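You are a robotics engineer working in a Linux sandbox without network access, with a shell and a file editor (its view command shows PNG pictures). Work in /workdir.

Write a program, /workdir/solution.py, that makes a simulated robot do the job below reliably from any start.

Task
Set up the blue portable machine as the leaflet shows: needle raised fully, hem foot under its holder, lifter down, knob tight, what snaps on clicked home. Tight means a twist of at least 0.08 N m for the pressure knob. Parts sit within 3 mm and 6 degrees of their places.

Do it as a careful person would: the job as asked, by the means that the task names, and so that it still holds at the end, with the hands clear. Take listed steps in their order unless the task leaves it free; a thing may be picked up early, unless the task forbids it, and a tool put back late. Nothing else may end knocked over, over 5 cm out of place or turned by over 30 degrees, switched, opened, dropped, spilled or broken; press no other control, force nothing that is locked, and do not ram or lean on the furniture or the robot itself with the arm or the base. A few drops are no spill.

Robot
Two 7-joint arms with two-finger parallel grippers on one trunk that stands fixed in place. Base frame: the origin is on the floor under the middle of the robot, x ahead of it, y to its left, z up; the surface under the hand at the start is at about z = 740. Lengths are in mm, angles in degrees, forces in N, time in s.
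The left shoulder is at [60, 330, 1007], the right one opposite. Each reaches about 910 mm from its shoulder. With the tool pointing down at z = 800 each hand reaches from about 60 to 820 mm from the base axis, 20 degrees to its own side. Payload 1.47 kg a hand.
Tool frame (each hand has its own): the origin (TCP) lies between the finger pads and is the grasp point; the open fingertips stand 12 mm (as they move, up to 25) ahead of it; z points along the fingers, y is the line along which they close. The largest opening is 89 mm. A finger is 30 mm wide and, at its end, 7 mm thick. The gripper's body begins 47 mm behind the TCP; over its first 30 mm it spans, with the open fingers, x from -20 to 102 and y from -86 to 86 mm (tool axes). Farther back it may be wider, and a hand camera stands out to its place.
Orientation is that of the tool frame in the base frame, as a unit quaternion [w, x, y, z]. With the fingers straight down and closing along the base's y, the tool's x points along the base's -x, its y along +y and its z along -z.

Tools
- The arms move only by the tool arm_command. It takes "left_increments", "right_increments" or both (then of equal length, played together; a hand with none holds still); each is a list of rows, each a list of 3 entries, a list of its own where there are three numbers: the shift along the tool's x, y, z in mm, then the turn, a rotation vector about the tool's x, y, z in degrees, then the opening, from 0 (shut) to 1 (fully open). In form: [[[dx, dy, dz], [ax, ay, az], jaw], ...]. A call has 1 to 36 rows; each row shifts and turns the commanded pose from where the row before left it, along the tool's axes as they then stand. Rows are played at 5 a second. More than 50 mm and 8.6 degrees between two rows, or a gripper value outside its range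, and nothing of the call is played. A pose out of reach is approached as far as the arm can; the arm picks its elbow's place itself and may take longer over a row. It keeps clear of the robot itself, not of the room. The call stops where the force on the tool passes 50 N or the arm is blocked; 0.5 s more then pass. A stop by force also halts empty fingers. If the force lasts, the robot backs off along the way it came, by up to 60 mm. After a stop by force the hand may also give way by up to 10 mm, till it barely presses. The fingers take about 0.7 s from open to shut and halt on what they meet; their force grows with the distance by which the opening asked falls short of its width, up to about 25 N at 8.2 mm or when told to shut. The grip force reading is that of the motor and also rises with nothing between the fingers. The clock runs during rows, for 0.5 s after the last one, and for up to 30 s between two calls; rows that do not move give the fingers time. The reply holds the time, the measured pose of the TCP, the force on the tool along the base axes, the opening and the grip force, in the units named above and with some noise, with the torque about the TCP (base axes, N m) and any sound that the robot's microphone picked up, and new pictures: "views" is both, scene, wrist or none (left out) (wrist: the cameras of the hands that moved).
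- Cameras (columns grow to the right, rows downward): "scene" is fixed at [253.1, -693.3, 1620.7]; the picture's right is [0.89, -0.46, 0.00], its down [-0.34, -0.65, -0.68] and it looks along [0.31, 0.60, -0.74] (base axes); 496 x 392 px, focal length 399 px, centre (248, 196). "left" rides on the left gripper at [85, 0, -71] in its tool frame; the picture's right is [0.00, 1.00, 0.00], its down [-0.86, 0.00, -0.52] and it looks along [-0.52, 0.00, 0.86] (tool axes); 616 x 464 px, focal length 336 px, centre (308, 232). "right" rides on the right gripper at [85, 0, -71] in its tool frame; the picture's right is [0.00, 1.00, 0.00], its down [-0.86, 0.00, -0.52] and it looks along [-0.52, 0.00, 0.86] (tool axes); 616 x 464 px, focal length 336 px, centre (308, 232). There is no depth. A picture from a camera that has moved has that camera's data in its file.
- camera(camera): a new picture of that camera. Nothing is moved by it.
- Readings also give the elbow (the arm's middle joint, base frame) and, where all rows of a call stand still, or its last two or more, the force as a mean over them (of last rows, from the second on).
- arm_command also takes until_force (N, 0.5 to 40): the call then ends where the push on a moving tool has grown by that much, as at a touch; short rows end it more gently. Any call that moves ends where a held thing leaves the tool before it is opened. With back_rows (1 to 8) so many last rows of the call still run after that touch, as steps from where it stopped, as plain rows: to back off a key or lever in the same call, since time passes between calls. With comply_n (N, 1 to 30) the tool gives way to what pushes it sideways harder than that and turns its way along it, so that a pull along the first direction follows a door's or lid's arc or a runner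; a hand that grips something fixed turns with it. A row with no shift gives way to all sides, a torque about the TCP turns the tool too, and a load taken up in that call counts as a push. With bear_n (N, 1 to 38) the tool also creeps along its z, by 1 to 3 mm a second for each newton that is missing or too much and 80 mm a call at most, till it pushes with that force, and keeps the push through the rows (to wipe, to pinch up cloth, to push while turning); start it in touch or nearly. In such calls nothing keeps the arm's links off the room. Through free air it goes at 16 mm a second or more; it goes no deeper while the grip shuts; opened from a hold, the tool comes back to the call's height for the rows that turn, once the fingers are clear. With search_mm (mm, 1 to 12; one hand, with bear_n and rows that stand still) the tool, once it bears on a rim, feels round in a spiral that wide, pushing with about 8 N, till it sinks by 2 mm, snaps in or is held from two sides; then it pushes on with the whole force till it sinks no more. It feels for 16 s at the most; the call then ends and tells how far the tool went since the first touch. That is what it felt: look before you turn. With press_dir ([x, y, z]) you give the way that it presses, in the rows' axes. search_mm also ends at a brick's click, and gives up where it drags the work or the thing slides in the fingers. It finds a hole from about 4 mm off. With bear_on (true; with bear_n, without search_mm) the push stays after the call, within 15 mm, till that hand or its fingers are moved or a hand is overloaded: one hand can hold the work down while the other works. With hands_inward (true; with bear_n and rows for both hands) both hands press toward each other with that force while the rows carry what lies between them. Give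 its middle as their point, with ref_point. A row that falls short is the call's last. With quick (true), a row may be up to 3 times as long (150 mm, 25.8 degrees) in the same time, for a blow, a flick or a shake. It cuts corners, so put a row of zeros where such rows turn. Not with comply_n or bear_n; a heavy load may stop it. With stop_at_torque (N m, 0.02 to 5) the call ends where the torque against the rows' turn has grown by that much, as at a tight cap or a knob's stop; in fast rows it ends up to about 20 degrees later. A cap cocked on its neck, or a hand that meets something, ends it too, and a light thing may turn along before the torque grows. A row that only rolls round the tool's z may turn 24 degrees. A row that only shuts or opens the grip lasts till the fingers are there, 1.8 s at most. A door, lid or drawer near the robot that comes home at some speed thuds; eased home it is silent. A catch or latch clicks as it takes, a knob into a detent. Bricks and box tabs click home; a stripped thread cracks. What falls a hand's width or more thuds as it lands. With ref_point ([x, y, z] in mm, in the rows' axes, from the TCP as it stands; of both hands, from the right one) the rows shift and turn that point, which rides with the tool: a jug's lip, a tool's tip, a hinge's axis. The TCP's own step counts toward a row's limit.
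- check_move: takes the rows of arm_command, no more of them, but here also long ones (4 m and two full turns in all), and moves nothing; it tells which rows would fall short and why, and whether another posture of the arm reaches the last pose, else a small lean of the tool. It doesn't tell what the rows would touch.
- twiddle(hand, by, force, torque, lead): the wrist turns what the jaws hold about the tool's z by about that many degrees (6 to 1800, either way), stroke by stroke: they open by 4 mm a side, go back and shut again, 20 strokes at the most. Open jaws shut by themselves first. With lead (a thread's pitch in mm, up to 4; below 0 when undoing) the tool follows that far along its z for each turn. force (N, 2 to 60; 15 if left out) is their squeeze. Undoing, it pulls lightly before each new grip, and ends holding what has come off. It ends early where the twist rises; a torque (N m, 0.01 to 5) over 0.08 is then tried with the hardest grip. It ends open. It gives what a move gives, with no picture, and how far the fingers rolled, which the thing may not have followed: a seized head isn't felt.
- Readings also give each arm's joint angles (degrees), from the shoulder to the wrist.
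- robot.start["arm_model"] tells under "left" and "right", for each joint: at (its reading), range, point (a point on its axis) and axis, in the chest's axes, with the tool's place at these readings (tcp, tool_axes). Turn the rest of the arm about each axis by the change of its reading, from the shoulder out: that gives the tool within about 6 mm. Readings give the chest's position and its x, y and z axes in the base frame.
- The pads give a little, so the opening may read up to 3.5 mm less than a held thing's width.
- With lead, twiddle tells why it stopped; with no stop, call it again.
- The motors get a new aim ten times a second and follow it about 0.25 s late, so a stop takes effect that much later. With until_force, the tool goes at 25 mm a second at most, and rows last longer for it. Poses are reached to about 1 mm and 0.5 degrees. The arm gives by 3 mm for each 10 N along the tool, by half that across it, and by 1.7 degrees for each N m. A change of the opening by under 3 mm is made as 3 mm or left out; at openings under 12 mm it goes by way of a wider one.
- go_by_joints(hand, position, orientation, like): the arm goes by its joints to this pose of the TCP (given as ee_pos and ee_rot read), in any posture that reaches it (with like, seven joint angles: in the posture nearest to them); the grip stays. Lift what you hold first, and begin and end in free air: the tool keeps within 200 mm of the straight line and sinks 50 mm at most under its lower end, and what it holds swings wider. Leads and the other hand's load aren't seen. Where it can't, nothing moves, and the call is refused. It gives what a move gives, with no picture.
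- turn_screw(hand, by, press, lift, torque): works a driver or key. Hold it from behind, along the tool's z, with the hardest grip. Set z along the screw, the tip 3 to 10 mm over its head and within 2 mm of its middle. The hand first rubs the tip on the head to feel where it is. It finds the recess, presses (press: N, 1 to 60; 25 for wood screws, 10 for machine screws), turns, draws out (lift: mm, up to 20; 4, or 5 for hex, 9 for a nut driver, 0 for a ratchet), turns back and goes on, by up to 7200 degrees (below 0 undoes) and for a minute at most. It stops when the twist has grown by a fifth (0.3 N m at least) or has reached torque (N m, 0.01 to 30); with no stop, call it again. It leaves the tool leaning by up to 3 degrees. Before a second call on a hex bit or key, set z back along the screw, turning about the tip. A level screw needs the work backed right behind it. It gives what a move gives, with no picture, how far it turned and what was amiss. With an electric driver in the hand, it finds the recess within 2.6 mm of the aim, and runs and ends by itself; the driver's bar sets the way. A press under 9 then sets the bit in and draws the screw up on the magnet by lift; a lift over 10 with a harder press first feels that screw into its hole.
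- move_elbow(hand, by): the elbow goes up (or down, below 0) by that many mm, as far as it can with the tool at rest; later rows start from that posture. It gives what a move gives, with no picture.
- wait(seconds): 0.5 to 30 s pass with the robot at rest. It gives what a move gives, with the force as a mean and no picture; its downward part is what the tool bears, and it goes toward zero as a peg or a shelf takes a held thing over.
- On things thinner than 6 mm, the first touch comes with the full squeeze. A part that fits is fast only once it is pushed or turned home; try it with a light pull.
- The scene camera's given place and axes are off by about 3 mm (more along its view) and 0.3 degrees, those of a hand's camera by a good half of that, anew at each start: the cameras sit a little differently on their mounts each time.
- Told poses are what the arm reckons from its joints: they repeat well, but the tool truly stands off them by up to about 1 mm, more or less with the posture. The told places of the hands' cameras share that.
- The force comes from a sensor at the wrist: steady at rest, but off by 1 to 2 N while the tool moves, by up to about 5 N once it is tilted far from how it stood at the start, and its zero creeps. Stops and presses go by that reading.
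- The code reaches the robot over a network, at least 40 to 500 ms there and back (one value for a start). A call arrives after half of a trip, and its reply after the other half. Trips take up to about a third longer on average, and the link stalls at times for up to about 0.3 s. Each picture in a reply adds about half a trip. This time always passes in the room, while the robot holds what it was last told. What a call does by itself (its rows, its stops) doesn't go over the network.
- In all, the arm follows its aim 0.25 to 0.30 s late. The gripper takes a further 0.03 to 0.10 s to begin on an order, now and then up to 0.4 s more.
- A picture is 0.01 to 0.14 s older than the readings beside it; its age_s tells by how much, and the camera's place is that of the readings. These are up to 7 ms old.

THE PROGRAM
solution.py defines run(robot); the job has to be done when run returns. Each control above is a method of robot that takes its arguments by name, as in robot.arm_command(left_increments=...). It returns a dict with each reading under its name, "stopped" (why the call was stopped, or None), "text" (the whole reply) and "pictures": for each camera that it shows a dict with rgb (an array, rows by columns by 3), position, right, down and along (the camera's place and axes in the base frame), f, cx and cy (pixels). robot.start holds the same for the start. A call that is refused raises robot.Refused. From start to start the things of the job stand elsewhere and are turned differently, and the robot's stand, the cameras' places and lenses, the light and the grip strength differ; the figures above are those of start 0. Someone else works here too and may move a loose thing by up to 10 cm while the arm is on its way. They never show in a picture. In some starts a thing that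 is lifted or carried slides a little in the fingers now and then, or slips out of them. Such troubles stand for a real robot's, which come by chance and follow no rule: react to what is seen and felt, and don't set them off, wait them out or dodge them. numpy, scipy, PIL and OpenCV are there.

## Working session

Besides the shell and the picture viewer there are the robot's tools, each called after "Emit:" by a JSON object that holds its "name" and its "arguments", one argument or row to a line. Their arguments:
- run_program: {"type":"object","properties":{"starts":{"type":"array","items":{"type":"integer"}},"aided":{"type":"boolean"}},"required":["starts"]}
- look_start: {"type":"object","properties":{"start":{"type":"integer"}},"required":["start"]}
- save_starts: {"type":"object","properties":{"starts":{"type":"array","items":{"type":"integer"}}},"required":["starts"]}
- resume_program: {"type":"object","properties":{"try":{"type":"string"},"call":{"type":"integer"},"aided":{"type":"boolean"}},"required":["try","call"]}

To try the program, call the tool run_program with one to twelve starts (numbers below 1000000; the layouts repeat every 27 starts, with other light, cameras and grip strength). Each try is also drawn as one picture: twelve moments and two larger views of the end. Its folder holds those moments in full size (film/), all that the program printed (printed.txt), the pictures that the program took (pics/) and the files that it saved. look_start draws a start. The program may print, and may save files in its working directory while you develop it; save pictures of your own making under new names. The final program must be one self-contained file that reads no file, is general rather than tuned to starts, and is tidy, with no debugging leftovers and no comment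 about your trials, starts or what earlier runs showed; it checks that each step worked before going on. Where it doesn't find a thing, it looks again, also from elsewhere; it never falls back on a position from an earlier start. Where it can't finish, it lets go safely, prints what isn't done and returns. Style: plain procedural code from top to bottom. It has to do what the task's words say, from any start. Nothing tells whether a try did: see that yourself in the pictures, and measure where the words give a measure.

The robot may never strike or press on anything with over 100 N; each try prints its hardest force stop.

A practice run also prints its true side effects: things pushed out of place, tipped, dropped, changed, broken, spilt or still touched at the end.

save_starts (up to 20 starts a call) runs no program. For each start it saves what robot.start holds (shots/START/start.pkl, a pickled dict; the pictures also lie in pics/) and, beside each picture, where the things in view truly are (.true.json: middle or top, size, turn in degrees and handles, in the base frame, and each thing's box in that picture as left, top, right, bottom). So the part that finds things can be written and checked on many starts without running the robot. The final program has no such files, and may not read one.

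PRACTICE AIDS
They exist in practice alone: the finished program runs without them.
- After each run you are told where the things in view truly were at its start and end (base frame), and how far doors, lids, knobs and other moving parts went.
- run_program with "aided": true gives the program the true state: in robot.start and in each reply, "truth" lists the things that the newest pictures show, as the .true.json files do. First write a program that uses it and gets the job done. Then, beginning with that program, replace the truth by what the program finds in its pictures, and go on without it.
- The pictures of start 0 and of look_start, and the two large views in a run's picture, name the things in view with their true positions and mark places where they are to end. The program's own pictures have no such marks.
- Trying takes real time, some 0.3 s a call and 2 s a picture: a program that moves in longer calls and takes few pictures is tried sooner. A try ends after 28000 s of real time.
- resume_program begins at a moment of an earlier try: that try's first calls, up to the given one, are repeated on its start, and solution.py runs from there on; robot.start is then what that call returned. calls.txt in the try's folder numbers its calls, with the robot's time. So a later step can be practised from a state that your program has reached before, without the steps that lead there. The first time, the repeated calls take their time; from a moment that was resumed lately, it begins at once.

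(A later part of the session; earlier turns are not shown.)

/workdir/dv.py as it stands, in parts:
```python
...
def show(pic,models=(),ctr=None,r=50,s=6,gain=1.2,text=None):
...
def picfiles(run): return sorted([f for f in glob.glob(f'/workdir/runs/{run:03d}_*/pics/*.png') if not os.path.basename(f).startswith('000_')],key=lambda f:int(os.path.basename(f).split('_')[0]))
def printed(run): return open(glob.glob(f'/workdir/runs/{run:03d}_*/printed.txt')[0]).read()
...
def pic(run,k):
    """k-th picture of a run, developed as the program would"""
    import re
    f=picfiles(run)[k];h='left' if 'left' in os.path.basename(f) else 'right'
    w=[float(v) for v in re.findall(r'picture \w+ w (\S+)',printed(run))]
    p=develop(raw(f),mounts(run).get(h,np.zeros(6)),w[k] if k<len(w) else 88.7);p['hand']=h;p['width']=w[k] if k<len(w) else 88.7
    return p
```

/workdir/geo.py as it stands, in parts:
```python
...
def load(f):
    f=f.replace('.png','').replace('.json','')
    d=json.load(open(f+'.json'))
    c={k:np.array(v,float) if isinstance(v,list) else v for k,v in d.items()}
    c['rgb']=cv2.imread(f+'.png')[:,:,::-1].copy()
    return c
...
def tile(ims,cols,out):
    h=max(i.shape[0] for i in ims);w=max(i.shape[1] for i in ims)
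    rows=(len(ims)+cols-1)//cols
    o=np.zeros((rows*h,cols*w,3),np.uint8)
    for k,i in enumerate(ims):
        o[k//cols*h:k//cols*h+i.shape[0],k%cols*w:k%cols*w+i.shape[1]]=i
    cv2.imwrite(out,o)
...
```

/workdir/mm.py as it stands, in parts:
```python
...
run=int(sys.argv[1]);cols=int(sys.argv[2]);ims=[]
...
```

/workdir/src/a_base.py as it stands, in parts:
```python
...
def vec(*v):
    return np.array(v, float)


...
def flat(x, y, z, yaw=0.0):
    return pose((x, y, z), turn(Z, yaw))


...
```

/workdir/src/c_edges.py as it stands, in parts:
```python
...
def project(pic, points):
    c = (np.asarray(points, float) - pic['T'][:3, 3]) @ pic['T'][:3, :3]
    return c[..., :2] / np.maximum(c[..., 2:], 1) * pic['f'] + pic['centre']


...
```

```bash
cd /workdir; cat src/a_base.py src/b_arm.py src/c_edges.py
```

```text
import numpy as np
import cv2
from scipy.optimize import least_squares
from scipy.spatial.transform import Rotation

X, Y, Z = np.eye(3)
HANDS = ('left', 'right')
TABLE = 740.0
S = {}


class Trouble(Exception):
    """A step did not work out; the text says what was seen or felt."""


# ---------------------------------------------------------------- poses

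def vec(*v):
    return np.array(v, float)


def unit(v):
    return np.asarray(v, float) / np.linalg.norm(v)


def turn(axis, deg):
    return Rotation.from_rotvec(unit(axis) * np.radians(deg)).as_matrix()


def pose(p=(0, 0, 0), R=np.eye(3)):
    T = np.eye(4)
    T[:3, :3], T[:3, 3] = R, p
    return T


def flat(x, y, z, yaw=0.0):
    return pose((x, y, z), turn(Z, yaw))


def inv(T):
    return pose(-T[:3, :3].T @ T[:3, 3], T[:3, :3].T)


def at(T, p):
    return np.asarray(p, float) @ T[:3, :3].T + T[:3, 3]


def shifted(T, d):
    return pose(T[:3, 3] + d, T[:3, :3])


def swung(T, point, axis, deg):
    R = turn(axis, deg)
    return pose(point - R @ point, R) @ T


def rotvec(R):
    return np.degrees(Rotation.from_matrix(R).as_rotvec())


def nudge(x):
    """A pose from a shift (mm) and a rotation vector (degrees)."""
    return pose(x[:3], Rotation.from_rotvec(np.radians(x[3:6])).as_matrix())


def yaw_of(T):
    return np.degrees(np.arctan2(T[1, 0], T[0, 0]))


def wrap(deg):
    return (deg + 180) % 360 - 180


def aim(heading, lean, roll=180):
    """Tool axes: fingers leaning from straight down toward the heading; roll 180 has the camera on top."""
    return turn(Z, heading) @ turn(Y, -lean) @ np.diag([-1.0, 1.0, -1.0]) @ turn(Z, roll)


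# ---------------------------------------------------------------- the arms' geometry

LOW = vec(-175, -116, -175, -3, -175, -95, -175)
HIGH = vec(175, 118, 175, 181, 175, 178, 175)
SHOULDER = {'left': vec(60, 330, 1007), 'right': vec(60, -330, 1007)}
SENSE = {'left': vec(-1, 1, -1, 1, -1, 1, -1), 'right': np.ones(7)}
UPPER, FORE, PALM = vec(52.5, 0, 293), vec(-77.5, 0, 342.5), vec(-76, 0, 246.8)
FLIP = np.diag([-1.0, -1.0, 1.0])
WIDEST = 88.7


def spin(axis, angles):
    i, j = (0, 1) if axis == 'z' else (2, 0)
    R = np.zeros(np.shape(angles) + (3, 3)) + np.eye(3)
    R[..., i, i] = R[..., j, j] = np.cos(angles)
    R[..., j, i] = np.sin(angles)
    R[..., i, j] = -np.sin(angles)
    return R


def links(hand, joints):
    """Elbow, wrist, tool and joint axes for rows of joint angles."""
    a = np.radians(np.atleast_2d(joints) * SENSE[hand])
    R, axes, frames = np.eye(3), [], []
    for k, axis in enumerate('zyzyzyz'):
        R = R @ spin(axis, a[:, k])
        frames.append(R)
        axes.append(R[:, :, 2 if axis == 'z' else 1] * SENSE[hand][k])
    elbow = SHOULDER[hand] + frames[2] @ UPPER
    wrist = elbow + frames[3] @ FORE
    tcp = wrist + frames[5] @ PALM
    pivots = [SHOULDER[hand] + 0 * tcp] * 3 + [elbow, wrist, wrist, tcp]
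    return dict(elbow=elbow, wrist=wrist, p=tcp, R=R @ FLIP, axes=np.stack(axes, 1), pivots=np.stack(pivots, 1))


def tool_pose(hand, joints):
    arm = links(hand, joints)
    return pose(arm['p'][0], arm['R'][0])


def postures(hand, T, step=4.0):
    """Rows of joint angles that put the tool at T, one for each angle of the last joint and each branch."""
    last = np.arange(-170, 171, step)
    R6 = T[:3, :3] @ FLIP @ spin('z', -np.radians(last * SENSE[hand][6]))
    span = T[:3, 3] - R6 @ PALM - SHOULDER[hand]
    d = np.linalg.norm(span, axis=1, keepdims=True)
    u, la, lb = span / d, np.linalg.norm(UPPER), np.linalg.norm(FORE)
    out = []
    with np.errstate(invalid='ignore', divide='ignore'):
        a4 = np.arccos((d[:, 0] ** 2 - la ** 2 - lb ** 2) / (2 * la * lb))
        a4 += np.arctan2(UPPER[0], UPPER[2]) - np.arctan2(FORE[0], FORE[2])
        local = (spin('y', -a4) @ UPPER + FORE) / d
        ux, uz = np.sum(u * R6[:, :, 0], 1), np.sum(u * R6[:, :, 2], 1)
        for bend in (1, -1):
            a6 = np.arctan2(-ux, uz) + bend * np.arccos(local[:, 2] / np.hypot(ux, uz))
            R5 = R6 @ spin('y', -a6)
            v = np.einsum('nij,ni->nj', R5, u) * np.sign(local[:, :1])
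            a5 = -np.arctan2(v[:, 1], v[:, 0])
            R3 = R5 @ spin('z', -a5) @ spin('y', -a4)
            for s in (1, -1):
                a1, a3 = np.arctan2(s * R3[:, 1, 2], s * R3[:, 0, 2]), np.arctan2(s * R3[:, 2, 1], -s * R3[:, 2, 0])
                q = np.degrees(np.c_[a1, s * np.arccos(R3[:, 2, 2]), a3, a4, a5, a6]) * SENSE[hand][:6]
                out.append(np.c_[wrap(q), last])
        q = np.vstack(out)
        return q[np.all((q > LOW) & (q < HIGH), 1)]


def between(A, B, step, degrees):
    """Poses along the straight way from A to B, with B and without A."""
    rv = rotvec(A[:3, :3].T @ B[:3, :3])
    d = B[:3, 3] - A[:3, 3]
    n = int(max(np.linalg.norm(d) / step, np.linalg.norm(rv) / degrees)) + 1
    return [shifted(A @ nudge(np.r_[0, 0, 0, rv * k / n]), d * k / n) for k in range(1, n + 1)]


def follow(hand, joints, T):
    """The least change of the joints that takes the tool to a nearby pose, and what it then misses by."""
    for _ in range(3):
        arm = links(hand, joints)
        miss = np.c_[T[:3, 3] - arm['p'], 200 * np.radians(rotvec(T[:3, :3] @ arm['R'].transpose(0, 2, 1)))]
        J = np.concatenate([np.cross(arm['axes'], arm['p'][:, None] - arm['pivots']), 200 * arm['axes']], 2)
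        step = J @ np.linalg.solve(J.transpose(0, 2, 1) @ J + 4 * np.eye(6), miss[..., None])
        joints = joints + np.clip(np.degrees(step[..., 0]), -25, 25)
    return joints, np.linalg.norm(miss, axis=1)


def tip_depth(width):
    """How far the fingertips stand ahead of the tool's origin at this opening."""
    return np.sqrt(55.0 ** 2 - (width / 2 - 8.9) ** 2) - 30.0


def hand_balls(width):
    """The hand as balls (x, y, z, radius) in the tool's frame; the first ones are the fingers."""
    w, tip = width / 2, tip_depth(width)
    half = [(x, w + 4, tip - 4, 4) for x in (-11, 0, 11)]
    half += [(x, w + 6, tip - z, 6) for x in (-9, 9) for z in (14, 26)]
    half += [(x, w + 10, tip - 42, 11) for x in (-7, 7)]
    half += [(0, w + 26, tip - 56, 17), (0, w + 30, tip - 72, 17), (0, 28, -75, 29), (0, 18, -115, 39)]
    balls = [(x, s * y, z, r) for x, y, z, r in half for s in (1, -1)]
    balls += [(-42, y, z, 17) for y in (-18, 18) for z in (-93, -112)]
    return np.array(balls + [(87, 0, -81, 24), (58, 0, -108, 18), (0, 0, -160, 44), (0, 0, -205, 48), (0, 0, -245, 52)])


def arm_balls(hand, joints, width, load=()):
    """Centres of the balls of hand, load and arm for rows of joint angles, and their radii."""
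    arm = links(hand, joints)
    tool = np.vstack([hand_balls(width), np.reshape(load, (-1, 4))])
    centres = [np.einsum('nij,kj->nki', arm['R'], tool[:, :3]) + arm['p'][:, None]]
    centres += [(arm['elbow'] + k * (arm['wrist'] - arm['elbow']))[:, None] for k in (0, 0.25, 0.5, 0.75, 1)]
    return np.concatenate(centres, 1), np.r_[tool[:, 3], 90, 85, 80, 80, 65]


def block(T, x0, x1, y0, y1, z0, z1):
    return inv(T @ flat((x0 + x1) / 2, (y0 + y1) / 2, (z0 + z1) / 2)), vec(x1 - x0, y1 - y0, z1 - z0) / 2


def gaps(centres, radii, blocks):
    """Each ball's distance from the nearest block."""
    gap = np.full(centres.shape[:-1], 500.0)
    for back, half in blocks:
        d = np.abs(at(back, centres)) - half
        gap = np.minimum(gap, np.linalg.norm(np.maximum(d, 0), axis=-1) + np.minimum(d.max(-1), 0))
    return gap - radii


def strain(hand, joints):
    """How awkward postures are: near the joints' ends, stretched out, or with the elbow low or to the side."""
    arm = links(hand, joints)
    spare = np.minimum(joints - LOW, HIGH - joints)
    cost = np.sum(np.maximum(0, 25 - spare) ** 2, 1) * 0.2 + 1000 * (spare.min(1) < 3)
    cost += np.maximum(0, np.linalg.norm(arm['wrist'] - SHOULDER[hand], axis=1) - 610) ** 2 * 0.08
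    upper, span = arm['elbow'] - SHOULDER[hand], arm['wrist'] - SHOULDER[hand]
    side = np.cross(span, Z)
    cost += 0.15 * np.abs(np.sum(upper * side, 1)) / (np.linalg.norm(side, axis=1) + 1)
    return cost + 0.3 * np.maximum(0, 60 - upper[:, 2]) + 0.15 * (np.abs(joints[:, 2]) + 0.5 * np.abs(joints[:, 4]))


# ---------------------------------------------------------------- edge models in pictures

def project(pic, points):
    c = (np.asarray(points, float) - pic['T'][:3, 3]) @ pic['T'][:3, :3]
    return c[..., :2] / np.maximum(c[..., 2:], 1) * pic['f'] + pic['centre']


def on_level(pic, uv, z):
    """Where the rays through these pixels meet the level z."""
    uv = (np.asarray(uv, float) - pic['centre']) / pic['f']
    d = np.concatenate([uv, np.ones(uv.shape[:-1] + (1,))], -1) @ pic['T'][:3, :3].T
    return pic['T'][:3, 3] + d * ((z - pic['T'][2, 3]) / np.minimum(d[..., 2:], -1e-3))


def sample(image, uv, how=cv2.INTER_LINEAR):
    uv = np.asarray(uv, np.float32)
    n = uv.size // 2
    grid = np.resize(uv.reshape(-1, 2), (-(-n // 512) * 512, 2)).reshape(-1, 512, 2)
    out = cv2.remap(image, grid, None, how, borderMode=cv2.BORDER_REPLICATE)
    return out.reshape((-1,) + image.shape[2:])[:n].reshape(uv.shape[:-1] + image.shape[2:])


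def inside(pic, uv, border=3):
    return np.all((uv > border) & (uv < np.array(pic['rgb'].shape[1::-1]) - 1 - border), -1)


def arc(centre, r, n=36, start=0, end=360, u=X, v=Y):
    """Edge points on a circle; each row holds a point and the edge's direction there."""
    a = np.radians(start + (np.arange(n) + 0.5) * (end - start) / n)[:, None]
    return np.hstack([centre + r * (np.cos(a) * u + np.sin(a) * v), np.cos(a) * v - np.sin(a) * u])


def line(a, b, n=10):
    a, b = np.array(a, float), np.array(b, float)
    return np.hstack([a + (b - a) * (np.arange(n)[:, None] + 1) / (n + 1), np.tile(unit(b - a), (n, 1))])


def outline(corners, gap=3.0):
    ends = zip(corners, list(corners[1:]) + [corners[0]])
    return np.vstack([line(a, b, max(1, int(np.linalg.norm(np.subtract(a, b)) / gap))) for a, b in ends])


def rectangle(x0, x1, y0, y1, z, gap=3.0):
    return outline([(x0, y0, z), (x1, y0, z), (x1, y1, z), (x0, y1, z)], gap)


def placed(T, model):
    return np.hstack([at(T, model[:, :3]), model[:, 3:] @ T[:3, :3].T])


def across(pic, model):
    """Pixels of a model's points, and the picture's directions along and across the edge."""
    uv = project(pic, model[..., :3])
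    along = project(pic, model[..., :3] + 0.1 * model[..., 3:]) - uv
    along /= np.linalg.norm(along, axis=-1, keepdims=True) + 1e-9
    return uv, along, along[..., ::-1] * (-1, 1)


def nearest_edges(pic, model, reach):
    """For each model point the best edge within reach (pixels): its place, normal and strength."""
    uv, along, normal = across(pic, model)
    s = np.arange(-reach - 1, reach + 1.01, 0.25)
    grid = uv[:, None] + normal[:, None] * s[:, None]
    profile = sum(sample(pic['soft'], grid + k * along[:, None], cv2.INTER_CUBIC) for k in (-1, 0, 1)) / 3
    step = np.linalg.norm(profile[:, 4:] - profile[:, :-4], axis=2)
    s = s[2:-2]
    peak = (step[:, 1:-1] >= step[:, :-2]) & (step[:, 1:-1] >= step[:, 2:])
    score = peak * np.sqrt(step[:, 1:-1]) * np.exp(-0.5 * (s[1:-1] / reach) ** 2)
    rows, i = np.arange(len(uv)), score.argmax(1) + 1
    a, b, c = step[rows, i - 1], step[rows, i], step[rows, i + 1]
    offset = s[i] + np.clip(0.125 * (a - c) / np.minimum(a - 2 * b + c, -1e-6), -0.25, 0.25)
    shade = np.linalg.norm(profile[rows, i + 2], axis=1)
    return uv + normal * offset[:, None], normal, (score.max(1) > 0) * b / np.sqrt(shade + 30)


def fit_edges(pics, models, spread, reaches=(4, 2.5, 1.5), start=None):
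    """Fit parameters, each expected within its spread of zero, so that models(x) lie on the pictures' edges.

    Gives the parameters and the share of the visible model points that found their edge."""
    spread = np.array(spread, float)
    x = np.zeros(len(spread)) if start is None else np.array(start, float)
    for reach in reaches:
        found, visible = [], 0
        for pic, model in zip(pics, models(x)):
            uv, normal, strength = nearest_edges(pic, model, reach)
            seen = inside(pic, uv) & (sample(pic['hidden'], uv, cv2.INTER_NEAREST) == 0)
            found.append((uv, normal, seen & (strength > 0.35)))
            visible += seen.sum()

        def misses(x):
            return np.concatenate([np.sum((project(pic, model[ok, :3]) - uv[ok]) * normal[ok], 1)
                                   for pic, model, (uv, normal, ok) in zip(pics, models(x), found)])

        for _ in range(3):
            miss = misses(x)
            J = np.array([(misses(x + d * 0.01) - miss) / 0.01 for d in np.eye(len(x))]).T
            weight = 1 / (1 + (miss / max(0.4, reach / 4)) ** 2)
            x = x - np.linalg.solve(J.T * weight @ J + np.diag(spread ** -2.0), J.T @ (weight * miss) + x / spread ** 2)
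    return x, np.sum(np.abs(misses(x)) < 0.8) / max(visible, 12)
```

```bash
cd /workdir; cat src/d_move.py src/e_world.py src/f_camera.py src/g_parts.py
```

```text
# ---------------------------------------------------------------- moving

def note(reply):
    for hand in HANDS:
        if hand + '_ee_pos' in reply:
            w, x, y, z = reply[hand + '_ee_rot']
            S[hand].update(T=pose(reply[hand + '_ee_pos'], Rotation.from_quat([x, y, z, w]).as_matrix()),
                           joints=np.array(reply[hand + '_joint angles'], float),
                           force=np.array(reply[hand + '_ft_force'], float),
                           torque=np.array(reply[hand + '_ft_torque'], float),
                           width=float(reply[hand + '_grip_width']))
    S['sounds'] += 'heard:' in reply['text']
    return reply


def here(hand):
    return S[hand]['T']


def other(hand):
    return HANDS[hand == 'left']


def play(hand, rows, **options):
    """Play rows of shift and turn with the opening that the hand was last told."""
    rows = [[list(map(float, r[:3])), list(map(float, r[3:])), float(S[hand]['jaw'] / WIDEST)] for r in rows]
    for k in range(0, len(rows), 36):
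        reply = note(S['robot'].arm_command(**{hand + '_increments': rows[k:k + 36]}, **options))
        if reply['stopped']:
            break
    return reply


def glide(hand, *way, step=20.0, degrees=6.0, rest=0, **options):
    """Take the tool straight through these poses; step is the length of a row."""
    rows, last = [], here(hand)
    for T in way:
        for P in between(last, T, step, degrees):
            D, last = inv(last) @ P, P
            rows.append(np.r_[D[:3, 3], rotvec(D[:3, :3])])
    return play(hand, rows + [np.zeros(6)] * rest, **options)


def go(hand, *way, **options):
    """Glide through free air."""
    reply = glide(hand, *way, **options)
    if reply['stopped']:
        raise Trouble(reply['stopped'])


def settle(hand, T):
    """Bring the tool to T within a few tenths of a millimetre."""
    for _ in range(3):
        D = inv(here(hand)) @ T
        if np.linalg.norm(D[:3, 3]) < 0.25 and np.linalg.norm(rotvec(D[:3, :3])) < 0.3:
            return
        go(hand, T, step=8, rest=1)


def jaws(hand, width):
    S[hand]['jaw'] = min(width, WIDEST)
    play(hand, [np.zeros(6)] * 2)
    return S[hand]['width']


def clearances(hand, joints, blocks, width=None, load=None):
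    """For rows of joint angles, each ball's distance from the blocks and from the other arm."""
    centres, radii = arm_balls(hand, joints, S[hand]['width'] if width is None else width,
                               S[hand]['load'] if load is None else load)
    theirs, their_radii = arm_balls(other(hand), S[other(hand)]['joints'], S[other(hand)]['width'])
    apart = np.linalg.norm(centres[:, :, None] - theirs[0, 14::2], axis=-1) - their_radii[14::2]
    return np.minimum(gaps(centres, radii, blocks), apart.min(2) - radii - 30)


def best_posture(hand, way, width=None):
    """The posture at the first pose from which the arm best follows the others, and how awkward that is."""
    start = postures(hand, way[0])
    if not len(start):
        return None, np.inf
    cost = strain(hand, start) + 0.04 * np.abs(start - S[hand]['joints']).sum(1)
    keep = np.argsort(cost)[:120:2]
    start, joints, cost, worst = start[keep], start[keep], cost[keep], 0
    blocks = obstacles()
    for T in [way[0]] + [P for A, B in zip(way, way[1:]) for P in between(A, B, 40, 15)]:
        joints, miss = follow(hand, joints, T)
        centres, radii = arm_balls(hand, joints, 0)
        gap = gaps(centres[:, -8:], radii[-8:], blocks).min(1)
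        worst = np.maximum(worst, strain(hand, joints) + 1000 * (miss > 1.5) + 1000 * (gap < 0) + np.maximum(0, 40 - gap))
    k = np.argmin(0.5 * cost + worst)
    return start[k], (0.5 * cost + worst)[k]


def passable(hand, a, b, blocks, need):
    """Whether the arm stays clear while all its joints turn evenly from a to b."""
    joints = np.linspace(a, b, int(np.abs(b - a).max() / 2.5) + 3)
    p = links(hand, joints)['p']
    if np.linalg.norm(p - np.linspace(p[0], p[-1], len(p)), axis=1).max() > 170 or p[:, 2].min() < min(p[0, 2], p[-1, 2]) - 35:
        return False
    return bool(np.all(clearances(hand, joints, blocks) > need))


def stepping_stones(hand, joints):
    """Postures above and behind this one."""
    T, out = tool_pose(hand, joints), []
    inward = unit((SHOULDER[hand] - T[:3, 3]) * (1, 1, 0))
    for up, back in ((40, 0), (90, 0), (40, 90), (150, 60), (260, 60), (1120 - T[2, 3], 0), (1130 - T[2, 3], 170)):
        q = joints[None]
        for P in between(T, shifted(T, up * Z + back * inward), 40, 15):
            q, miss = follow(hand, q, P)
        if miss[0] < 2 and np.all((q > LOW + 2) & (q < HIGH - 2)):
            out.append(q[0])
    return out


def travel(hand, goal):
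    """Go by the joints to a posture, by way of others where the direct way is not clear."""
    now, blocks = S[hand]['joints'], obstacles()
    need = np.minimum(25, clearances(hand, np.array([now, goal]), blocks).min(0) - 3)
    route = [goal]
    if not passable(hand, now, goal, blocks, need):
        stones = [now, goal] + stepping_stones(hand, now) + stepping_stones(hand, goal)
        stones += [best_posture(hand, [rest_pose(hand, roll)])[0] for roll in (90, 180, 270)]
        stones += [(a + b) / 2 for a in stones[2::3] for b in stones[3::3]]
        routes, done = [(0.0, [0])], set()
        while routes and 1 not in done:
            routes.sort(reverse=True)
            length, path = routes.pop()
            k = path[-1]
            if k not in done and (k == 0 or passable(hand, stones[path[-2]], stones[k], blocks, need)):
                done.add(k)
                routes += [(length + 30 + np.linalg.norm(q - stones[k]), path + [n]) for n, q in enumerate(stones) if n not in done]
        if 1 not in done:
            raise Trouble('no clear way for the %s arm' % hand)
        route = [stones[k] for k in path[1:]]
    for joints in route:
        T = tool_pose(hand, joints)
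        x, y, z, w = Rotation.from_matrix(T[:3, :3]).as_quat()
        reply = note(S['robot'].go_by_joints(hand=hand, position=T[:3, 3].tolist(), orientation=[w, x, y, z], like=joints.tolist()))
        if reply['stopped']:
            raise Trouble(reply['stopped'])


def reach(hand, *way):
    """Go to the first pose, in a posture that suits the rest of the way too."""
    joints, cost = best_posture(hand, way)
    if cost > 900:
        raise Trouble('out of the %s arm\'s reach' % hand)
    travel(hand, joints)


def rest_pose(hand, roll=180):
    return pose((440, 0.95 * SHOULDER[hand][1], 1130), aim(0, 31, roll))


# ---------------------------------------------------------------- the machine and the room
# The machine's frame has its origin on the table under the middle of the bobbin pit, x to the back, y to the left.

BED, TOP = 62.0, 237.0


def obstacles():
    M = S.get('machine')
    if M is None:
        return [block(np.eye(4), 250, 1500, -1500, 1500, 0, 1020), block(np.eye(4), -500, 1500, 560, 900, 0, 2000)]
    boxes = [(-400, 800, -900, 900, -200, 10), (-900, 800, 565, 900, 0, 1500), (400, 800, -900, 900, 0, 1500),
             (-41, 105, -270, 103, 0, 15), (-33, 97, -262, 43, 0, BED), (19, 92, -40, 39, 120, TOP),
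             (19, 92, -262, 39, 163, TOP), (8, 92, -262, -173, 0, 163), (24, 86, -290, -262, 155, 217),
             (5, 64, -75, -49, 143, 157), (40, 72, -235, 18, TOP, TOP + S['top']), (42, 64, -8, 12, 70, 120)]
    leaflet = M @ pose((182, 0, 0), turn(Y, 35))
    return [block(M, *b) for b in boxes] + [block(leaflet, 0, 150, 118, 560, 0, 310)]


# ---------------------------------------------------------------- the hand cameras

MOUNT = pose((85, 0, -70.8), np.array([[0, 1, 0], [-0.856, 0, -0.517], [-0.517, 0, 0.856]]).T)
OPEN_FINGERS = np.vstack([line(np.multiply(a, (1, s, 1)), np.multiply(b, (1, s, 1)), n) for s in (1, -1) for a, b, n in (
    ((-11.2, 44.35, 10.95), (11.2, 44.35, 10.95), 14), ((-14.15, 44.35, 7), (-14.15, 44.35, -22), 20),
    ((14.72, 52.28, 8.8), (14.72, 52.28, -1.2), 8), ((14.12, 46.85, 12.16), (14.12, 51.78, 12.16), 8),
    ((14.72, 53.2, -8), (14.72, 53.2, -23), 10))])


def develop(raw, mount, width):
    """A picture with its camera's true pose, the tool's pose and a mask of the fingers."""
    axes = Rotation.from_matrix(np.array([raw['right'], raw['down'], raw['along']]).T).as_matrix()
    told = pose(raw['position'], axes)
    rgb = np.ascontiguousarray(raw['rgb'][..., :3], np.uint8)
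    pic = dict(rgb=rgb, soft=cv2.GaussianBlur(rgb.astype(np.float32), (0, 0), 0.7), f=raw['f'],
               centre=vec(raw['cx'], raw['cy']) - 0.5, T=told @ nudge(mount), tool=told @ inv(MOUNT),
               hidden=np.zeros(rgb.shape[:2], np.uint8))
    w, tip = width / 2, tip_depth(width)
    for side in (1, -1):
        for y0, y1, z0, z1 in ((w, w + 8, tip - 40, tip), (w + 2, w + 11, tip - 40, tip - 14), (w - 2, w + 60, tip - 62, tip - 38)):
            corners = [(x, side * y, z) for x in (-15.5, 15.5) for y in (y0, y1) for z in (z0, z1)]
            cv2.fillConvexPoly(pic['hidden'], cv2.convexHull(project(pic, at(pic['tool'], corners)).round().astype(np.int32)), 1)
    pic['hidden'] = cv2.dilate(pic['hidden'], np.ones((5, 5), np.uint8))
    return pic


def look(hand):
    play(hand, [np.zeros(6)])
    return develop(S['robot'].camera(camera=hand)['pictures'][hand], S[hand]['mount'], S[hand]['width'])


def edge_support(pic, models, blur=1.0):
    """For each of many placed models, how much of it lies on edges of the picture (0 to 1)."""
    image = np.log(cv2.GaussianBlur(pic['soft'], (0, 0), blur) + 20)
    uv, along, normal = across(pic, models)
    cross = np.linalg.norm(sample(image, uv + blur * normal) - sample(image, uv - blur * normal), axis=-1)
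    length = np.linalg.norm(sample(image, uv + blur * along) - sample(image, uv - blur * along), axis=-1)
    return np.mean(np.tanh(np.maximum(cross - length, 0) / 0.2) * inside(pic, uv), -1)


def mount_error(pic):
    """How the camera truly sits on the hand, from the outline of the open fingers; None if they are not clear."""
    pic = dict(pic, T=MOUNT, hidden=0 * pic['hidden'])

    def fingers(x):
        return placed(MOUNT @ inv(MOUNT @ nudge(x)), OPEN_FINGERS)

    grid = [vec(a, b, c, 0, 0, 0) for a in range(-4, 5) for b in range(-4, 5) for c in range(-6, 7, 2)]
    first = grid[np.argmax(edge_support(pic, np.array([fingers(x) for x in grid]), 1.5))]
    x, share = fit_edges([pic], lambda x: [fingers(x)], [2, 2, 3, 0.17, 0.17, 0.17], start=first)
    return x if share > 0.85 else None


# ---------------------------------------------------------------- the round parts
# rims: (radius, height) of the edges that show; body: (radius, from, to) of the drums that make up the part;
# hold: the width gripped, the height of the fingers' lowest corner on the part, and the tool's lean.

ROUND = {
    'case': dict(rims=[(16.5, 13), (11.5, 13)], body=[(16.5, 0, 13)], hold=(33, 7.5, 52)),
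    'bobbin': dict(rims=[(10.4, 11.5), (3.1, 11.5)], body=[(10.4, 0, 11.5)], hold=(20.8, 1.2, 35)),
    'knob': dict(rims=[(11, 16), (13, 14)], body=[(13, 0, 14)], hold=(26, 3, 27)),
    'post': dict(rims=[(8, 13), (3, 74.5)], body=[(8, 10, 13), (3, 0, 75)], hold=(6, 14, 42)),
    'felt': dict(rims=[(15, 5), (3.6, 5)], body=[(15, 0, 5)], hold=(29, -4, 40)),
    'reel': dict(rims=[(15, 42), (4, 42)], body=[(15, 0, 42)], hold=(30, 14, 40)),
    'cap': dict(rims=[(15.5, 3), (7, 14), (3, 14)], body=[(15.5, 0, 3), (7, 0, 14)], hold=(14, 4, 40)),
}


def rims(shape, T, pic):
    """The rim points of a round thing at pose T that the camera can see."""
    model = np.vstack([arc(vec(0, 0, z), r, int(12 + 2.4 * r)) for r, z in shape['rims']])
    p = model[:, :3]
    sight = at(inv(T), pic['T'][:3, 3]) - p
    seen = np.ones(len(p), bool)
    for r, low, high in shape['body']:
        for z in np.linspace(low, high, 12):
            s = (z - p[:, 2]) / sight[:, 2]
            seen &= (s < 1e-3) | (np.linalg.norm(p[:, :2] + s[:, None] * sight[:, :2], axis=1) > r + 0.2)
    return model[seen]


def fit_round(pics, shape, p, spread=(3, 3, 1), reaches=(4, 2.5, 1.5)):
    """The foot point of an upright round thing near p, and how well it fits."""
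    models = [rims(shape, pose(p), pic) for pic in pics]
    x, share = fit_edges(pics, lambda x: [placed(pose(p + x), m) for m in models], spread, reaches)
    return p + x, share


def grip_on(width, height, lean, back=0.5):
    """The tool's pose on an upright part: the fingers' lowest corner just short of its axis, at that height."""
    R = aim(0, lean)
    return pose(vec(-back, 0, height) - R @ vec(-15, 0, tip_depth(width)), R)
```

```bash
cd /workdir; cat dev.py xlib.py dv.py mm.py pl.py lay.py build.py x3.py
```

```text
# ---- development only
np.set_printoptions(precision=2, suppress=True, linewidth=160)
_note = note
NCALL = [-1]
def note(reply):
    r = _note(reply)
    NCALL[0] += 1
    extra = [l for l in reply['text'].split('\n') if not l.startswith(('left_', 'right_', 'left joints', 'right joints', 'clock', 'chest', 'It is shown', 'truth'))]
    h = S.get('h', 'left')
    if S.get('verbose', 1) and NCALL[0]:
        print('  #%d t%.0f %s' % (NCALL[0], reply['clock'], h[0]), S[h]['T'][:3, 3], 'F', S[h]['force'], 'T', np.r_[S[h]['torque'], S[h]['torque'] @ S[h]['T'][:3, 2]], 'w', S[h]['width'], ' | '.join(extra)[:400])
    return r
_play = play
def play(hand, rows, **o):
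    S['h'] = hand
    return _play(hand, rows, **o)
_travel = travel
def travel(hand, goal):
    S['h'] = hand
    return _travel(hand, goal)
def start(robot):
    S.update(robot=robot, sounds=0, top=18)
    for h in HANDS:
        S[h] = dict(load=[])
    note(robot.start)
    for h in HANDS:
        S[h]['jaw'] = WIDEST if S[h]['width'] > 80 else S[h]['width']
_look = look
def look(h):
    p = _look(h); NCALL[0] += 1
    S['npic'] = p['n'] = S.get('npic', -1) + 1
    print('  #%d P%d picture %s w %.1f' % (NCALL[0], p['n'], h, S[h]['width']))
    return p
def calibrate(h):
    S[h]['mount'] = np.zeros(6)
    S[h]['mount'] = mount_error(tlook(h))
    print('mount', h, S[h]['mount'].tolist())
def truth(r):
    for t in r.get('truth') or []:
        if 'now' in t: print('   truth', t['name'], t['now'], t['centre'])
        S.setdefault('truth', {})[t['name']] = t
    if r.get('truth'):
        import json; json.dump(r['truth'], open('truth_%d.json' % S['npic'], 'w'))
def tlook(h):
    play(h, [np.zeros(6)])
    r = S['robot'].camera(camera=h); NCALL[0] += 1
    S['npic'] = S.get('npic', -1) + 1
    print('  #%d P%d picture %s w %.1f' % (NCALL[0], S['npic'], h, S[h]['width']))
    truth(r)
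    return develop(r['pictures'][h], S[h]['mount'], S[h]['width'])
def setmount():
    S['left']['mount'] = vec(1.8, 0.04, -0.17, -0.025, 0.083, -0.035); S['right']['mount'] = vec(2.25, -0.80, -2.97, 0.016, 0.1, 0.107)
    for h in HANDS: print('mount', h, S[h]['mount'].tolist())
def view_pose(target, dist, R):
    T = pose((0, 0, 0), R) @ MOUNT
    return pose(np.array(target, float) - T[:3, 2] * dist - T[:3, 3], R)
def best_heading(h, p, G):
    return min(range(-60, 61, 15), key=lambda a: best_posture(h, [flat(*p, a) @ G])[1] + 0.2 * abs(a))
def pick(h, kind, p, hold=None):
    sh = ROUND[kind]; w, z, lean = hold or sh['hold']; G = grip_on(w, z, lean); p = vec(*p)
    a = best_heading(h, p, G)
    T = flat(*p, a) @ G
    jaws(h, 89)
    up = sh['body'][-1][2] - z + 20
    reach(h, shifted(T, (up + 10) * Z + T[:3, 1] * 40), T)
    a1 = look(h)
    go(h, shifted(T, up * Z))
    a2 = look(h)
    q, share = fit_round([a1, a2], sh, p, (3, 3, 3))
    print(kind, p, q, share, 'heading', a)
    T = flat(*q, a) @ G
    jaws(h, w + 14)
    go(h, shifted(T, 6 * Z)); go(h, T, step=3, rest=1); settle(h, T)
    jaws(h, 0)
    G = inv(flat(*q, a)) @ here(h)
    go(h, shifted(here(h), 25 * Z), step=5); go(h, shifted(here(h), 40 * Z))
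    look(h)
    return G, w
def place(h, G, w, p, target, tp, entry, depth, force, heading=0, hover=12):
    """p: seat; entry: height above the seat at which it first meets the target"""
    p = vec(*p)
    T = flat(*p, heading) @ G
    side = shifted(T, (entry + hover) * Z + T[:3, 1] * 38)
    reach(h, shifted(side, 25 * Z - 15 * X), T)
    go(h, side)
    a1 = look(h)
    q, share = fit_round([a1], target, vec(*tp), (3, 3, 0.3), (8, 4, 2.5, 1.5))
    print('target', tp, q, share)
    T = shifted(T, q - tp)
    go(h, shifted(T, (entry + hover) * Z)); look(h)
    go(h, shifted(T, (entry + 2) * Z), rest=1); settle(h, shifted(T, (entry + 2) * Z))
    print('seat', T[:3, 3])
    glide(h, shifted(T, -depth * Z), step=3, until_force=4)
    n = S['sounds']
    for k in range(12):
        if S[h]['force'][2] > force or S['sounds'] > n or not force: break
        glide(h, shifted(here(h), -1.5 * Z), rest=2)
    if force: glide(h, shifted(here(h), 0.3 * S[h]['force'][2] * Z), rest=2)
    jaws(h, w + 6)
    go(h, shifted(here(h), (entry + 15) * Z - 0 * X), step=8)
    jaws(h, 89)
    look(h)
"""offline helpers"""
import json,glob,pickle,os,sys
import numpy as np,cv2
from geo import tile
def source(names=None):
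    fs=sorted(glob.glob('/workdir/src/[a-y]_*.py'))
    return ''.join(open(f).read() for f in fs)
exec(compile(source(),'src','exec'))
def raw(f):
    f=f.replace('.png','').replace('.json','')
    d=json.load(open(f+'.json'));d['rgb']=cv2.imread(f+'.png')[:,:,::-1].copy();return d
def rawn(run,n,h='*'):
    return raw(glob.glob(f'/workdir/runs/{run:03d}_*/pics/{n:03d}_{h}.png')[0])
def simple(d,x=np.zeros(6)):
    u,s,vt=np.linalg.svd(np.array([d['right'],d['down'],d['along']]).T)
    return dict(rgb=d['rgb'],T=pose(d['position'],u@vt)@nudge(x),f=d['f'],centre=vec(d['cx']-.5,d['cy']-.5),soft=cv2.GaussianBlur(d['rgb'].astype(np.float32),(0,0),0.7),hidden=np.zeros(d['rgb'].shape[:2],np.uint8))
def show(pic,models=(),ctr=None,r=50,s=6,gain=1.2,text=None):
    if isinstance(models,np.ndarray): models=[models]
    uvs=[project(pic,m[...,:3].reshape(-1,3)) for m in models]
    if r is None:
        o=np.zeros(2);size=(int(616*s),int(464*s))
    else:
        if ctr is None: ctr=(uvs[0].max(0)+uvs[0].min(0))/2
        o=np.round(ctr)-r;size=(int(2*r*s),int(2*r*s))
    im=cv2.warpAffine(pic['rgb'][:,:,::-1],np.array([[s,0,-o[0]*s],[0,s,-o[1]*s]],float),size,flags=cv2.INTER_CUBIC)
    im=np.clip(255*(im/255.*gain)**0.8,0,255).astype(np.uint8)
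    for uv,col in zip(uvs,[(0,255,0),(255,0,255),(0,255,255),(255,255,0),(0,0,255)]*9):
        for p in np.clip((uv-o)*s,-9999,9999): cv2.circle(im,(int(round(p[0]*8)),int(round(p[1]*8))),8,col,-1,cv2.LINE_AA,3)
    if text: cv2.putText(im,str(text),(3,14),0,0.5,(0,255,255),1)
    return im
np.set_printoptions(precision=2,suppress=True,linewidth=160)
def picfiles(run): return sorted([f for f in glob.glob(f'/workdir/runs/{run:03d}_*/pics/*.png') if not os.path.basename(f).startswith('000_')],key=lambda f:int(os.path.basename(f).split('_')[0]))
def printed(run): return open(glob.glob(f'/workdir/runs/{run:03d}_*/printed.txt')[0]).read()
def mounts(run):
    import re
    return {h:np.array(eval(v)) for h,v in re.findall(r'mount (\w+) (\[.*\])',printed(run))}
def pic(run,k):
    """k-th picture of a run, developed as the program would"""
    import re
    f=picfiles(run)[k];h='left' if 'left' in os.path.basename(f) else 'right'
    w=[float(v) for v in re.findall(r'picture \w+ w (\S+)',printed(run))]
    p=develop(raw(f),mounts(run).get(h,np.zeros(6)),w[k] if k<len(w) else 88.7);p['hand']=h;p['width']=w[k] if k<len(w) else 88.7
    return p
"""python3 mm.py run cols n... : central crops of a run's pictures"""
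from dv import *
run=int(sys.argv[1]);cols=int(sys.argv[2]);ims=[]
full=os.environ.get('FULL')
for n in sys.argv[3:]:
    p=pic(run,int(n))
    ims.append(show(p,r=None,s=float(full),text=n,gain=1.1) if full else show(p,ctr=(308,float(os.environ.get('V',290))),r=int(os.environ.get('R',115)),s=float(os.environ.get('S',1.7)),text=n,gain=1.1))
tile(ims,cols,'tmp/m.png')
import re,sys,glob
thr=float(sys.argv[2]) if len(sys.argv)>2 else 1.3
for l in open(glob.glob('/workdir/runs/%03d_*/printed.txt'%int(sys.argv[1]))[0]):
    l=l.rstrip()
    if not l.strip(): continue
    m=re.match(r'\s+#(\d+) t\d+ \w (\[.*?\]) F \[(.*?)\] T \[(.*?)\] w (\S+)(.*)',l)
    if m:
        F=[float(v) for v in m.group(3).split()]
        x=re.sub(r'stopped in row (\d+) \(\w+ hand\): (the force on the tool changed by as much as was asked)?',r'STOP\1 ',m.group(6)).split('; the commanded')
        x=x[0]+(' '+l[l.find('heard'):] if 'heard' in l and len(x)>1 else '')
        if max(map(abs,F))>thr or x.strip(): print(m.group(1),' '.join(m.group(2).split()),F,[float(v) for v in m.group(4).split()],m.group(5),x[:200])
    elif ' picture ' in l: print(' '.join(l.split()[:2]),end='; ')
    else: print(l)
import json,pickle,numpy as np
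def layout(n):
    T={}
    for c in ('scene','left','right'):
        for t in json.load(open(f'/workdir/shots/{n}/pics/000_{c}.true.json'))['things']:
            if not any(np.allclose(t['centre'],u['centre'],atol=2) for u in T.get(t['name'],[])): T.setdefault(t['name'],[]).append(t)
    return T
if __name__=='__main__':
  for n in range(20):
    T=layout(n)
    if 'balance wheel' in T: o=np.array(T['balance wheel'][0]['centre'])-[55,-275,186]
    elif 'foot lifter' in T: o=np.array(T['foot lifter'][0]['centre'])-[18,-62,150]
    else: print(n,list(T));continue
    f=lambda k:' '.join('(%d,%d,%d|%d,%d)'%(*(np.array(t['centre'])-o),t['yaw'],t['tilt']) for t in T.get(k,[])[:1])
    print(n,o[:2],'cov',f('hook cover'),'ext',f('bed extension'),'foot',f('rolled hem foot'),'knob',f('pressure knob'),'post',f('spool post'),'felt',f('spool felt'))
import glob,sys
src=''.join(open(f).read() for f in sorted(glob.glob('/workdir/src/[a-y]_*.py')))
for f in sys.argv[1:]: src+=open(f).read()
open('/workdir/solution.py','w').write(src)
compile(src,'s','exec')
def see(h, target, dist, lean=31, heads=(0,)):
    Ts = [view_pose(target, dist, aim(a, lean)) for a in heads]
    T = min(Ts, key=lambda T: best_posture(h, [T])[1])
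    try:
        reach(h, T); tlook(h)
    except Trouble as e: print('skip', e)
def run(robot):
    start(robot); S['verbose'] = 0
    for h in HANDS:
        reach(h, rest_pose(h)); calibrate(h)
    h = 'left'
    see(h, (590, 30, 740), 500)
    t = S['truth']
    o = vec(*t['balance wheel']['centre']) - (55, -275, 186) if 'balance wheel' in t else vec(*t['foot lifter']['centre']) - (18, -62, 150)
    print('machine', o.tolist())
    M = S['machine'] = flat(*o)
    see(h, at(M, (130, -60, 0)), 470, 40, (0, -20))
    see(h, at(M, (-190, -20, 0)), 340)
    see(h, at(M, (-40, 270, 0)), 340)
    f = t['rolled hem foot']
    see(h, f['centre'], 150, 31, (f['yaw'] + 90,))
    see(h, f['centre'], 150, 55, (f['yaw'] + 90,))
    for name in ('hook cover', 'bed extension'):
        if name not in t: print('missing', name); continue
        c = vec(*t[name]['centre'])
        print(name, t[name])
        if name == 'bed extension' and c[1] < -100:
            reach(h, rest_pose(h)); h = 'right'
        far = c[0] > o[0] + 120
        see(h, c, 400 if far else 190, 31, (0, -20, 20))
        see(h, c, 400 if far else 190, 48, (0, -20, 20))
    if h == 'left': reach(h, rest_pose(h))
    see('right', at(M, (0, -390, 0)), 360)
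    see('right', at(M, (120, -260, 0)), 460, 40)
    print('\n' * 2000)
```

```bash
cd /workdir; python3 - <<'E'
s=open('dv.py').read()
s=s.replace("def picfiles(run): return sorted([f for f in glob.glob(f'/workdir/runs/{run:03d}_*/pics/*.png')","def rdir(run):\n    if isinstance(run,str) and '.' in run: a,b=run.split('.'); return '/workdir/runs/%03d_start%d'%(int(a),int(b))\n    return glob.glob('/workdir/runs/%03d_*'%int(run))[0]\ndef picfiles(run): return sorted([f for f in glob.glob(rdir(run)+'/pics/*.png')")
s=s.replace("open(glob.glob(f'/workdir/runs/{run:03d}_*/printed.txt')[0]).read()","open(rdir(run)+'/printed.txt').read()")
s+='''
def truthof(run,k=None):
    """all things seen (latest) up to picture k"""
    T={}
    for f in sorted(glob.glob(rdir(run)+'/truth_*.json'),key=lambda f:int(f.split('_')[-1][:-5])):
        for t in json.load(open(f)):
            if not any(np.allclose(t['centre'],u['centre'],atol=2) for u in T.get(t['name'],[])): T.setdefault(t['name'],[]).append(t)
    return T
def machine_truth(run):
    import re
    return flat(*eval(re.search(r'machine (\\[.*\\])',printed(run)).group(1)))
'''
open('dv.py','w').write(s)
s=open('mm.py').read().replace("run=int(sys.argv[1])","run=sys.argv[1]");open('mm.py','w').write(s)
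s=open('pl.py').read().replace("glob.glob('/workdir/runs/%03d_*/printed.txt'%int(sys.argv[1]))[0]","glob.glob('/workdir/runs/%03d_%s/printed.txt'%(int(sys.argv[1].split('.')[0]),'start'+sys.argv[1].split('.')[1] if '.' in sys.argv[1] else '*'))[0]");open('pl.py','w').write(s)
E
ls -la --time-style=full-iso runs/ | tail -12; ls runs/013_start1; FULL=0.8 python3 mm.py 13.1 3 0 1 2 3 4 5 12 13 6; head -c 1500 runs/013_start1/truth_2.json
```

```text
drwxr-xr-x  4 agent agent 4096 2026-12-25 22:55:56.652467823 +0000 011_start0
drwxr-xr-x  4 agent agent 4096 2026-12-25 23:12:13.132503512 +0000 012_start0
drwxr-xr-x  4 agent agent 4096 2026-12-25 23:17:24.420514889 +0000 013_start1
drwxr-xr-x  4 agent agent 4096 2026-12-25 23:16:43.504513394 +0000 013_start13
drwxr-xr-x  4 agent agent 4096 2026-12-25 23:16:26.248512763 +0000 013_start14
drwxr-xr-x  4 agent agent 4096 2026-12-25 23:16:34.984513083 +0000 013_start15
drwxr-xr-x  4 agent agent 4096 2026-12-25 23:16:31.648512961 +0000 013_start17
drwxr-xr-x  4 agent agent 4096 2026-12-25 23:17:33.536515223 +0000 013_start2
drwxr-xr-x  4 agent agent 4096 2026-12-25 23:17:04.536514163 +0000 013_start3
drwxr-xr-x  4 agent agent 4096 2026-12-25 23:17:04.180514150 +0000 013_start5
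drwxr-xr-x  4 agent agent 4096 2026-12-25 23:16:33.788513039 +0000 013_start8
drwxr-xr-x  4 agent agent 4096 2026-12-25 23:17:02.652514094 +0000 013_start9
calls.txt
film
film.png
pics
printed.txt
solution.py
truth_0.json
truth_1.json
truth_10.json
truth_11.json
truth_12.json
truth_13.json
truth_2.json
truth_3.json
truth_4.json
truth_5.json
truth_6.json
truth_7.json
truth_8.json
truth_9.json
[{"name": "bobbin case", "centre": [570.0, 382.0, 750.0], "size": [33.0, 33.0, 13.0], "yaw": -111.0, "tilt": 0, "foot_top_z": [744.0, 757.0]}, {"name": "wound bobbin", "centre": [535.0, 320.0, 750.0], "size": [21.0, 20.0, 12.0], "yaw": -111.0, "tilt": 0, "foot_top_z": [744.0, 755.0]}, {"name": "bed extension", "centre": [405.0, 31.0, 765.0], "size": [57.0, 130.0, 50.0], "yaw": -92.0, "tilt": 0, "foot_top_z": [740.0, 790.0]}, {"name": "rolled hem foot", "centre": [500.0, 410.0, 758.0], "size": [15.0, 37.0, 5.0], "yaw": -111.0, "tilt": 0, "foot_top_z": [756.0, 761.0]}, {"name": "spool felt", "centre": [578.0, -271.0, 754.0], "size": [30.0, 29.0, 5.0], "yaw": -107.0, "tilt": 0, "foot_top_z": [752.0, 757.0]}, {"name": "cotton reel", "centre": [698.0, -307.0, 765.0], "size": [30.0, 29.0, 42.0], "yaw": -107.0, "tilt": 0, "foot_top_z": [744.0, 786.0]}, {"name": "spool felt", "centre": [559.0, -333.0, 754.0], "size": [30.0, 29.0, 5.0], "yaw": -107.0, "tilt": 0, "foot_top_z": [752.0, 757.0]}, {"name": "cotton reel", "centre": [679.0, -369.0, 765.0], "size": [30.0, 29.0, 42.0], "yaw": -107.0, "tilt": 0, "foot_top_z": [744.0, 786.0]}, {"name": "hook cover", "centre": [623.0, 440.0, 753.0], "size": [73.0, 48.0, 12.0], "yaw": -96.0, "tilt": 10, "foot_top_z": [740.0, 766.0]}, {"name": "unwound bobbin", "centre": [479.0, 342.0, 750.0], "size": [21.0, 20.0, 12.0], "yaw": -111.0, "tilt": 0, "foot_top_z":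 [744.0, 755.0]}, {"name": "pressure knob", "centre": [577.0, 285.0, 752.0], "size": [26.0
```

View /workdir/tmp/m.png

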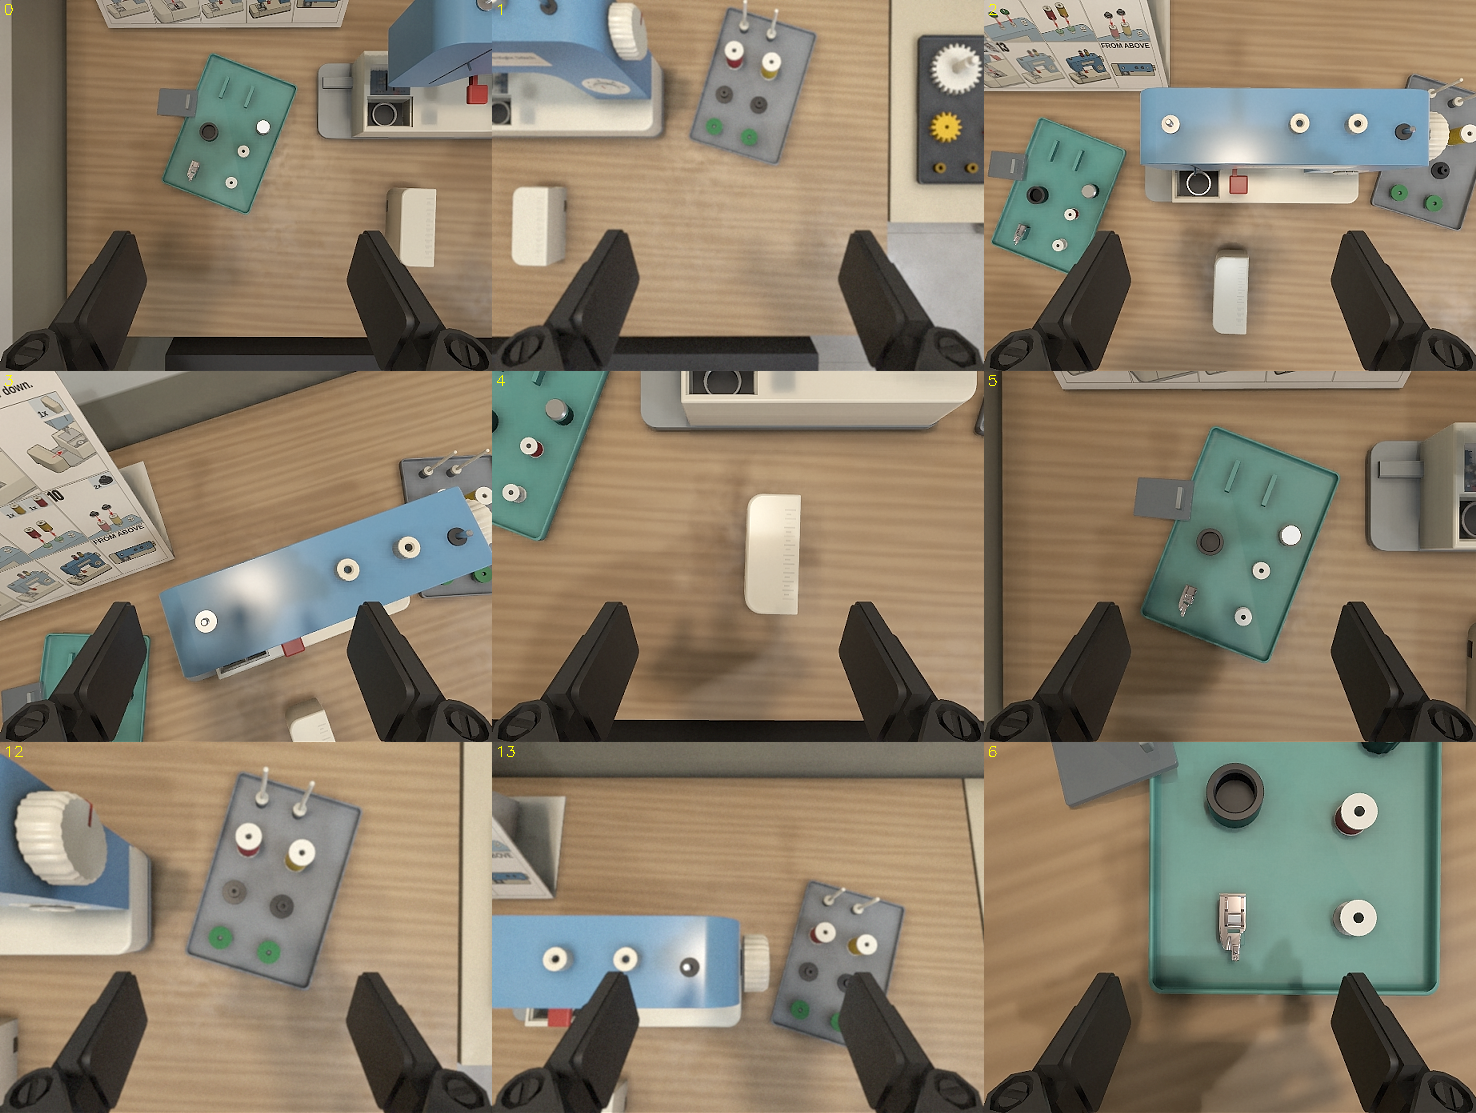

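```bash
cd /workdir; cat > tmp/c1.py <<'E'
import sys; sys.path.insert(0,'/workdir')
from dv import *
ims=[]
for s in (1,2,3,5,8,9,13,14,17):
    r='13.%d'%s; t=truthof(r)['hook cover'][0]; print(s,t['centre'],t['yaw'],t['tilt'],t['foot_top_z'],[l for l in printed(r).split('\n') if 'skip' in l or 'missing' in l])
    for k in (8,9):
        p=pic(r,k); uv=project(p,vec(*t['centre']))
        ims.append(show(p,ctr=uv,r=95,s=1.3,text='%d/%d'%(s,k),gain=1.1))
tile(ims,6,'tmp/m.png')
E
python3 tmp/c1.py
```

```text
1 [623.0, 440.0, 753.0] -96.0 10 [740.0, 766.0] []
2 [421.0, 286.0, 752.0] 68.0 9 [740.0, 764.0] []
3 [845.0, 75.0, 746.0] -141.0 0 [740.0, 752.0] []
5 [479.0, 357.0, 746.0] 36.0 0 [740.0, 752.0] []
8 [483.0, 393.0, 752.0] 174.0 10 [740.0, 764.0] []
9 [715.0, 449.0, 757.0] -141.0 0 [751.0, 763.0] []
13 [544.0, 273.0, 756.0] 84.0 24 [740.0, 773.0] []
14 [433.0, 210.0, 746.0] -164.0 0 [740.0, 752.0] ["skip out of the left arm's reach"]
17 [664.0, 278.0, 756.0] 48.0 8 [744.0, 767.0] []
```

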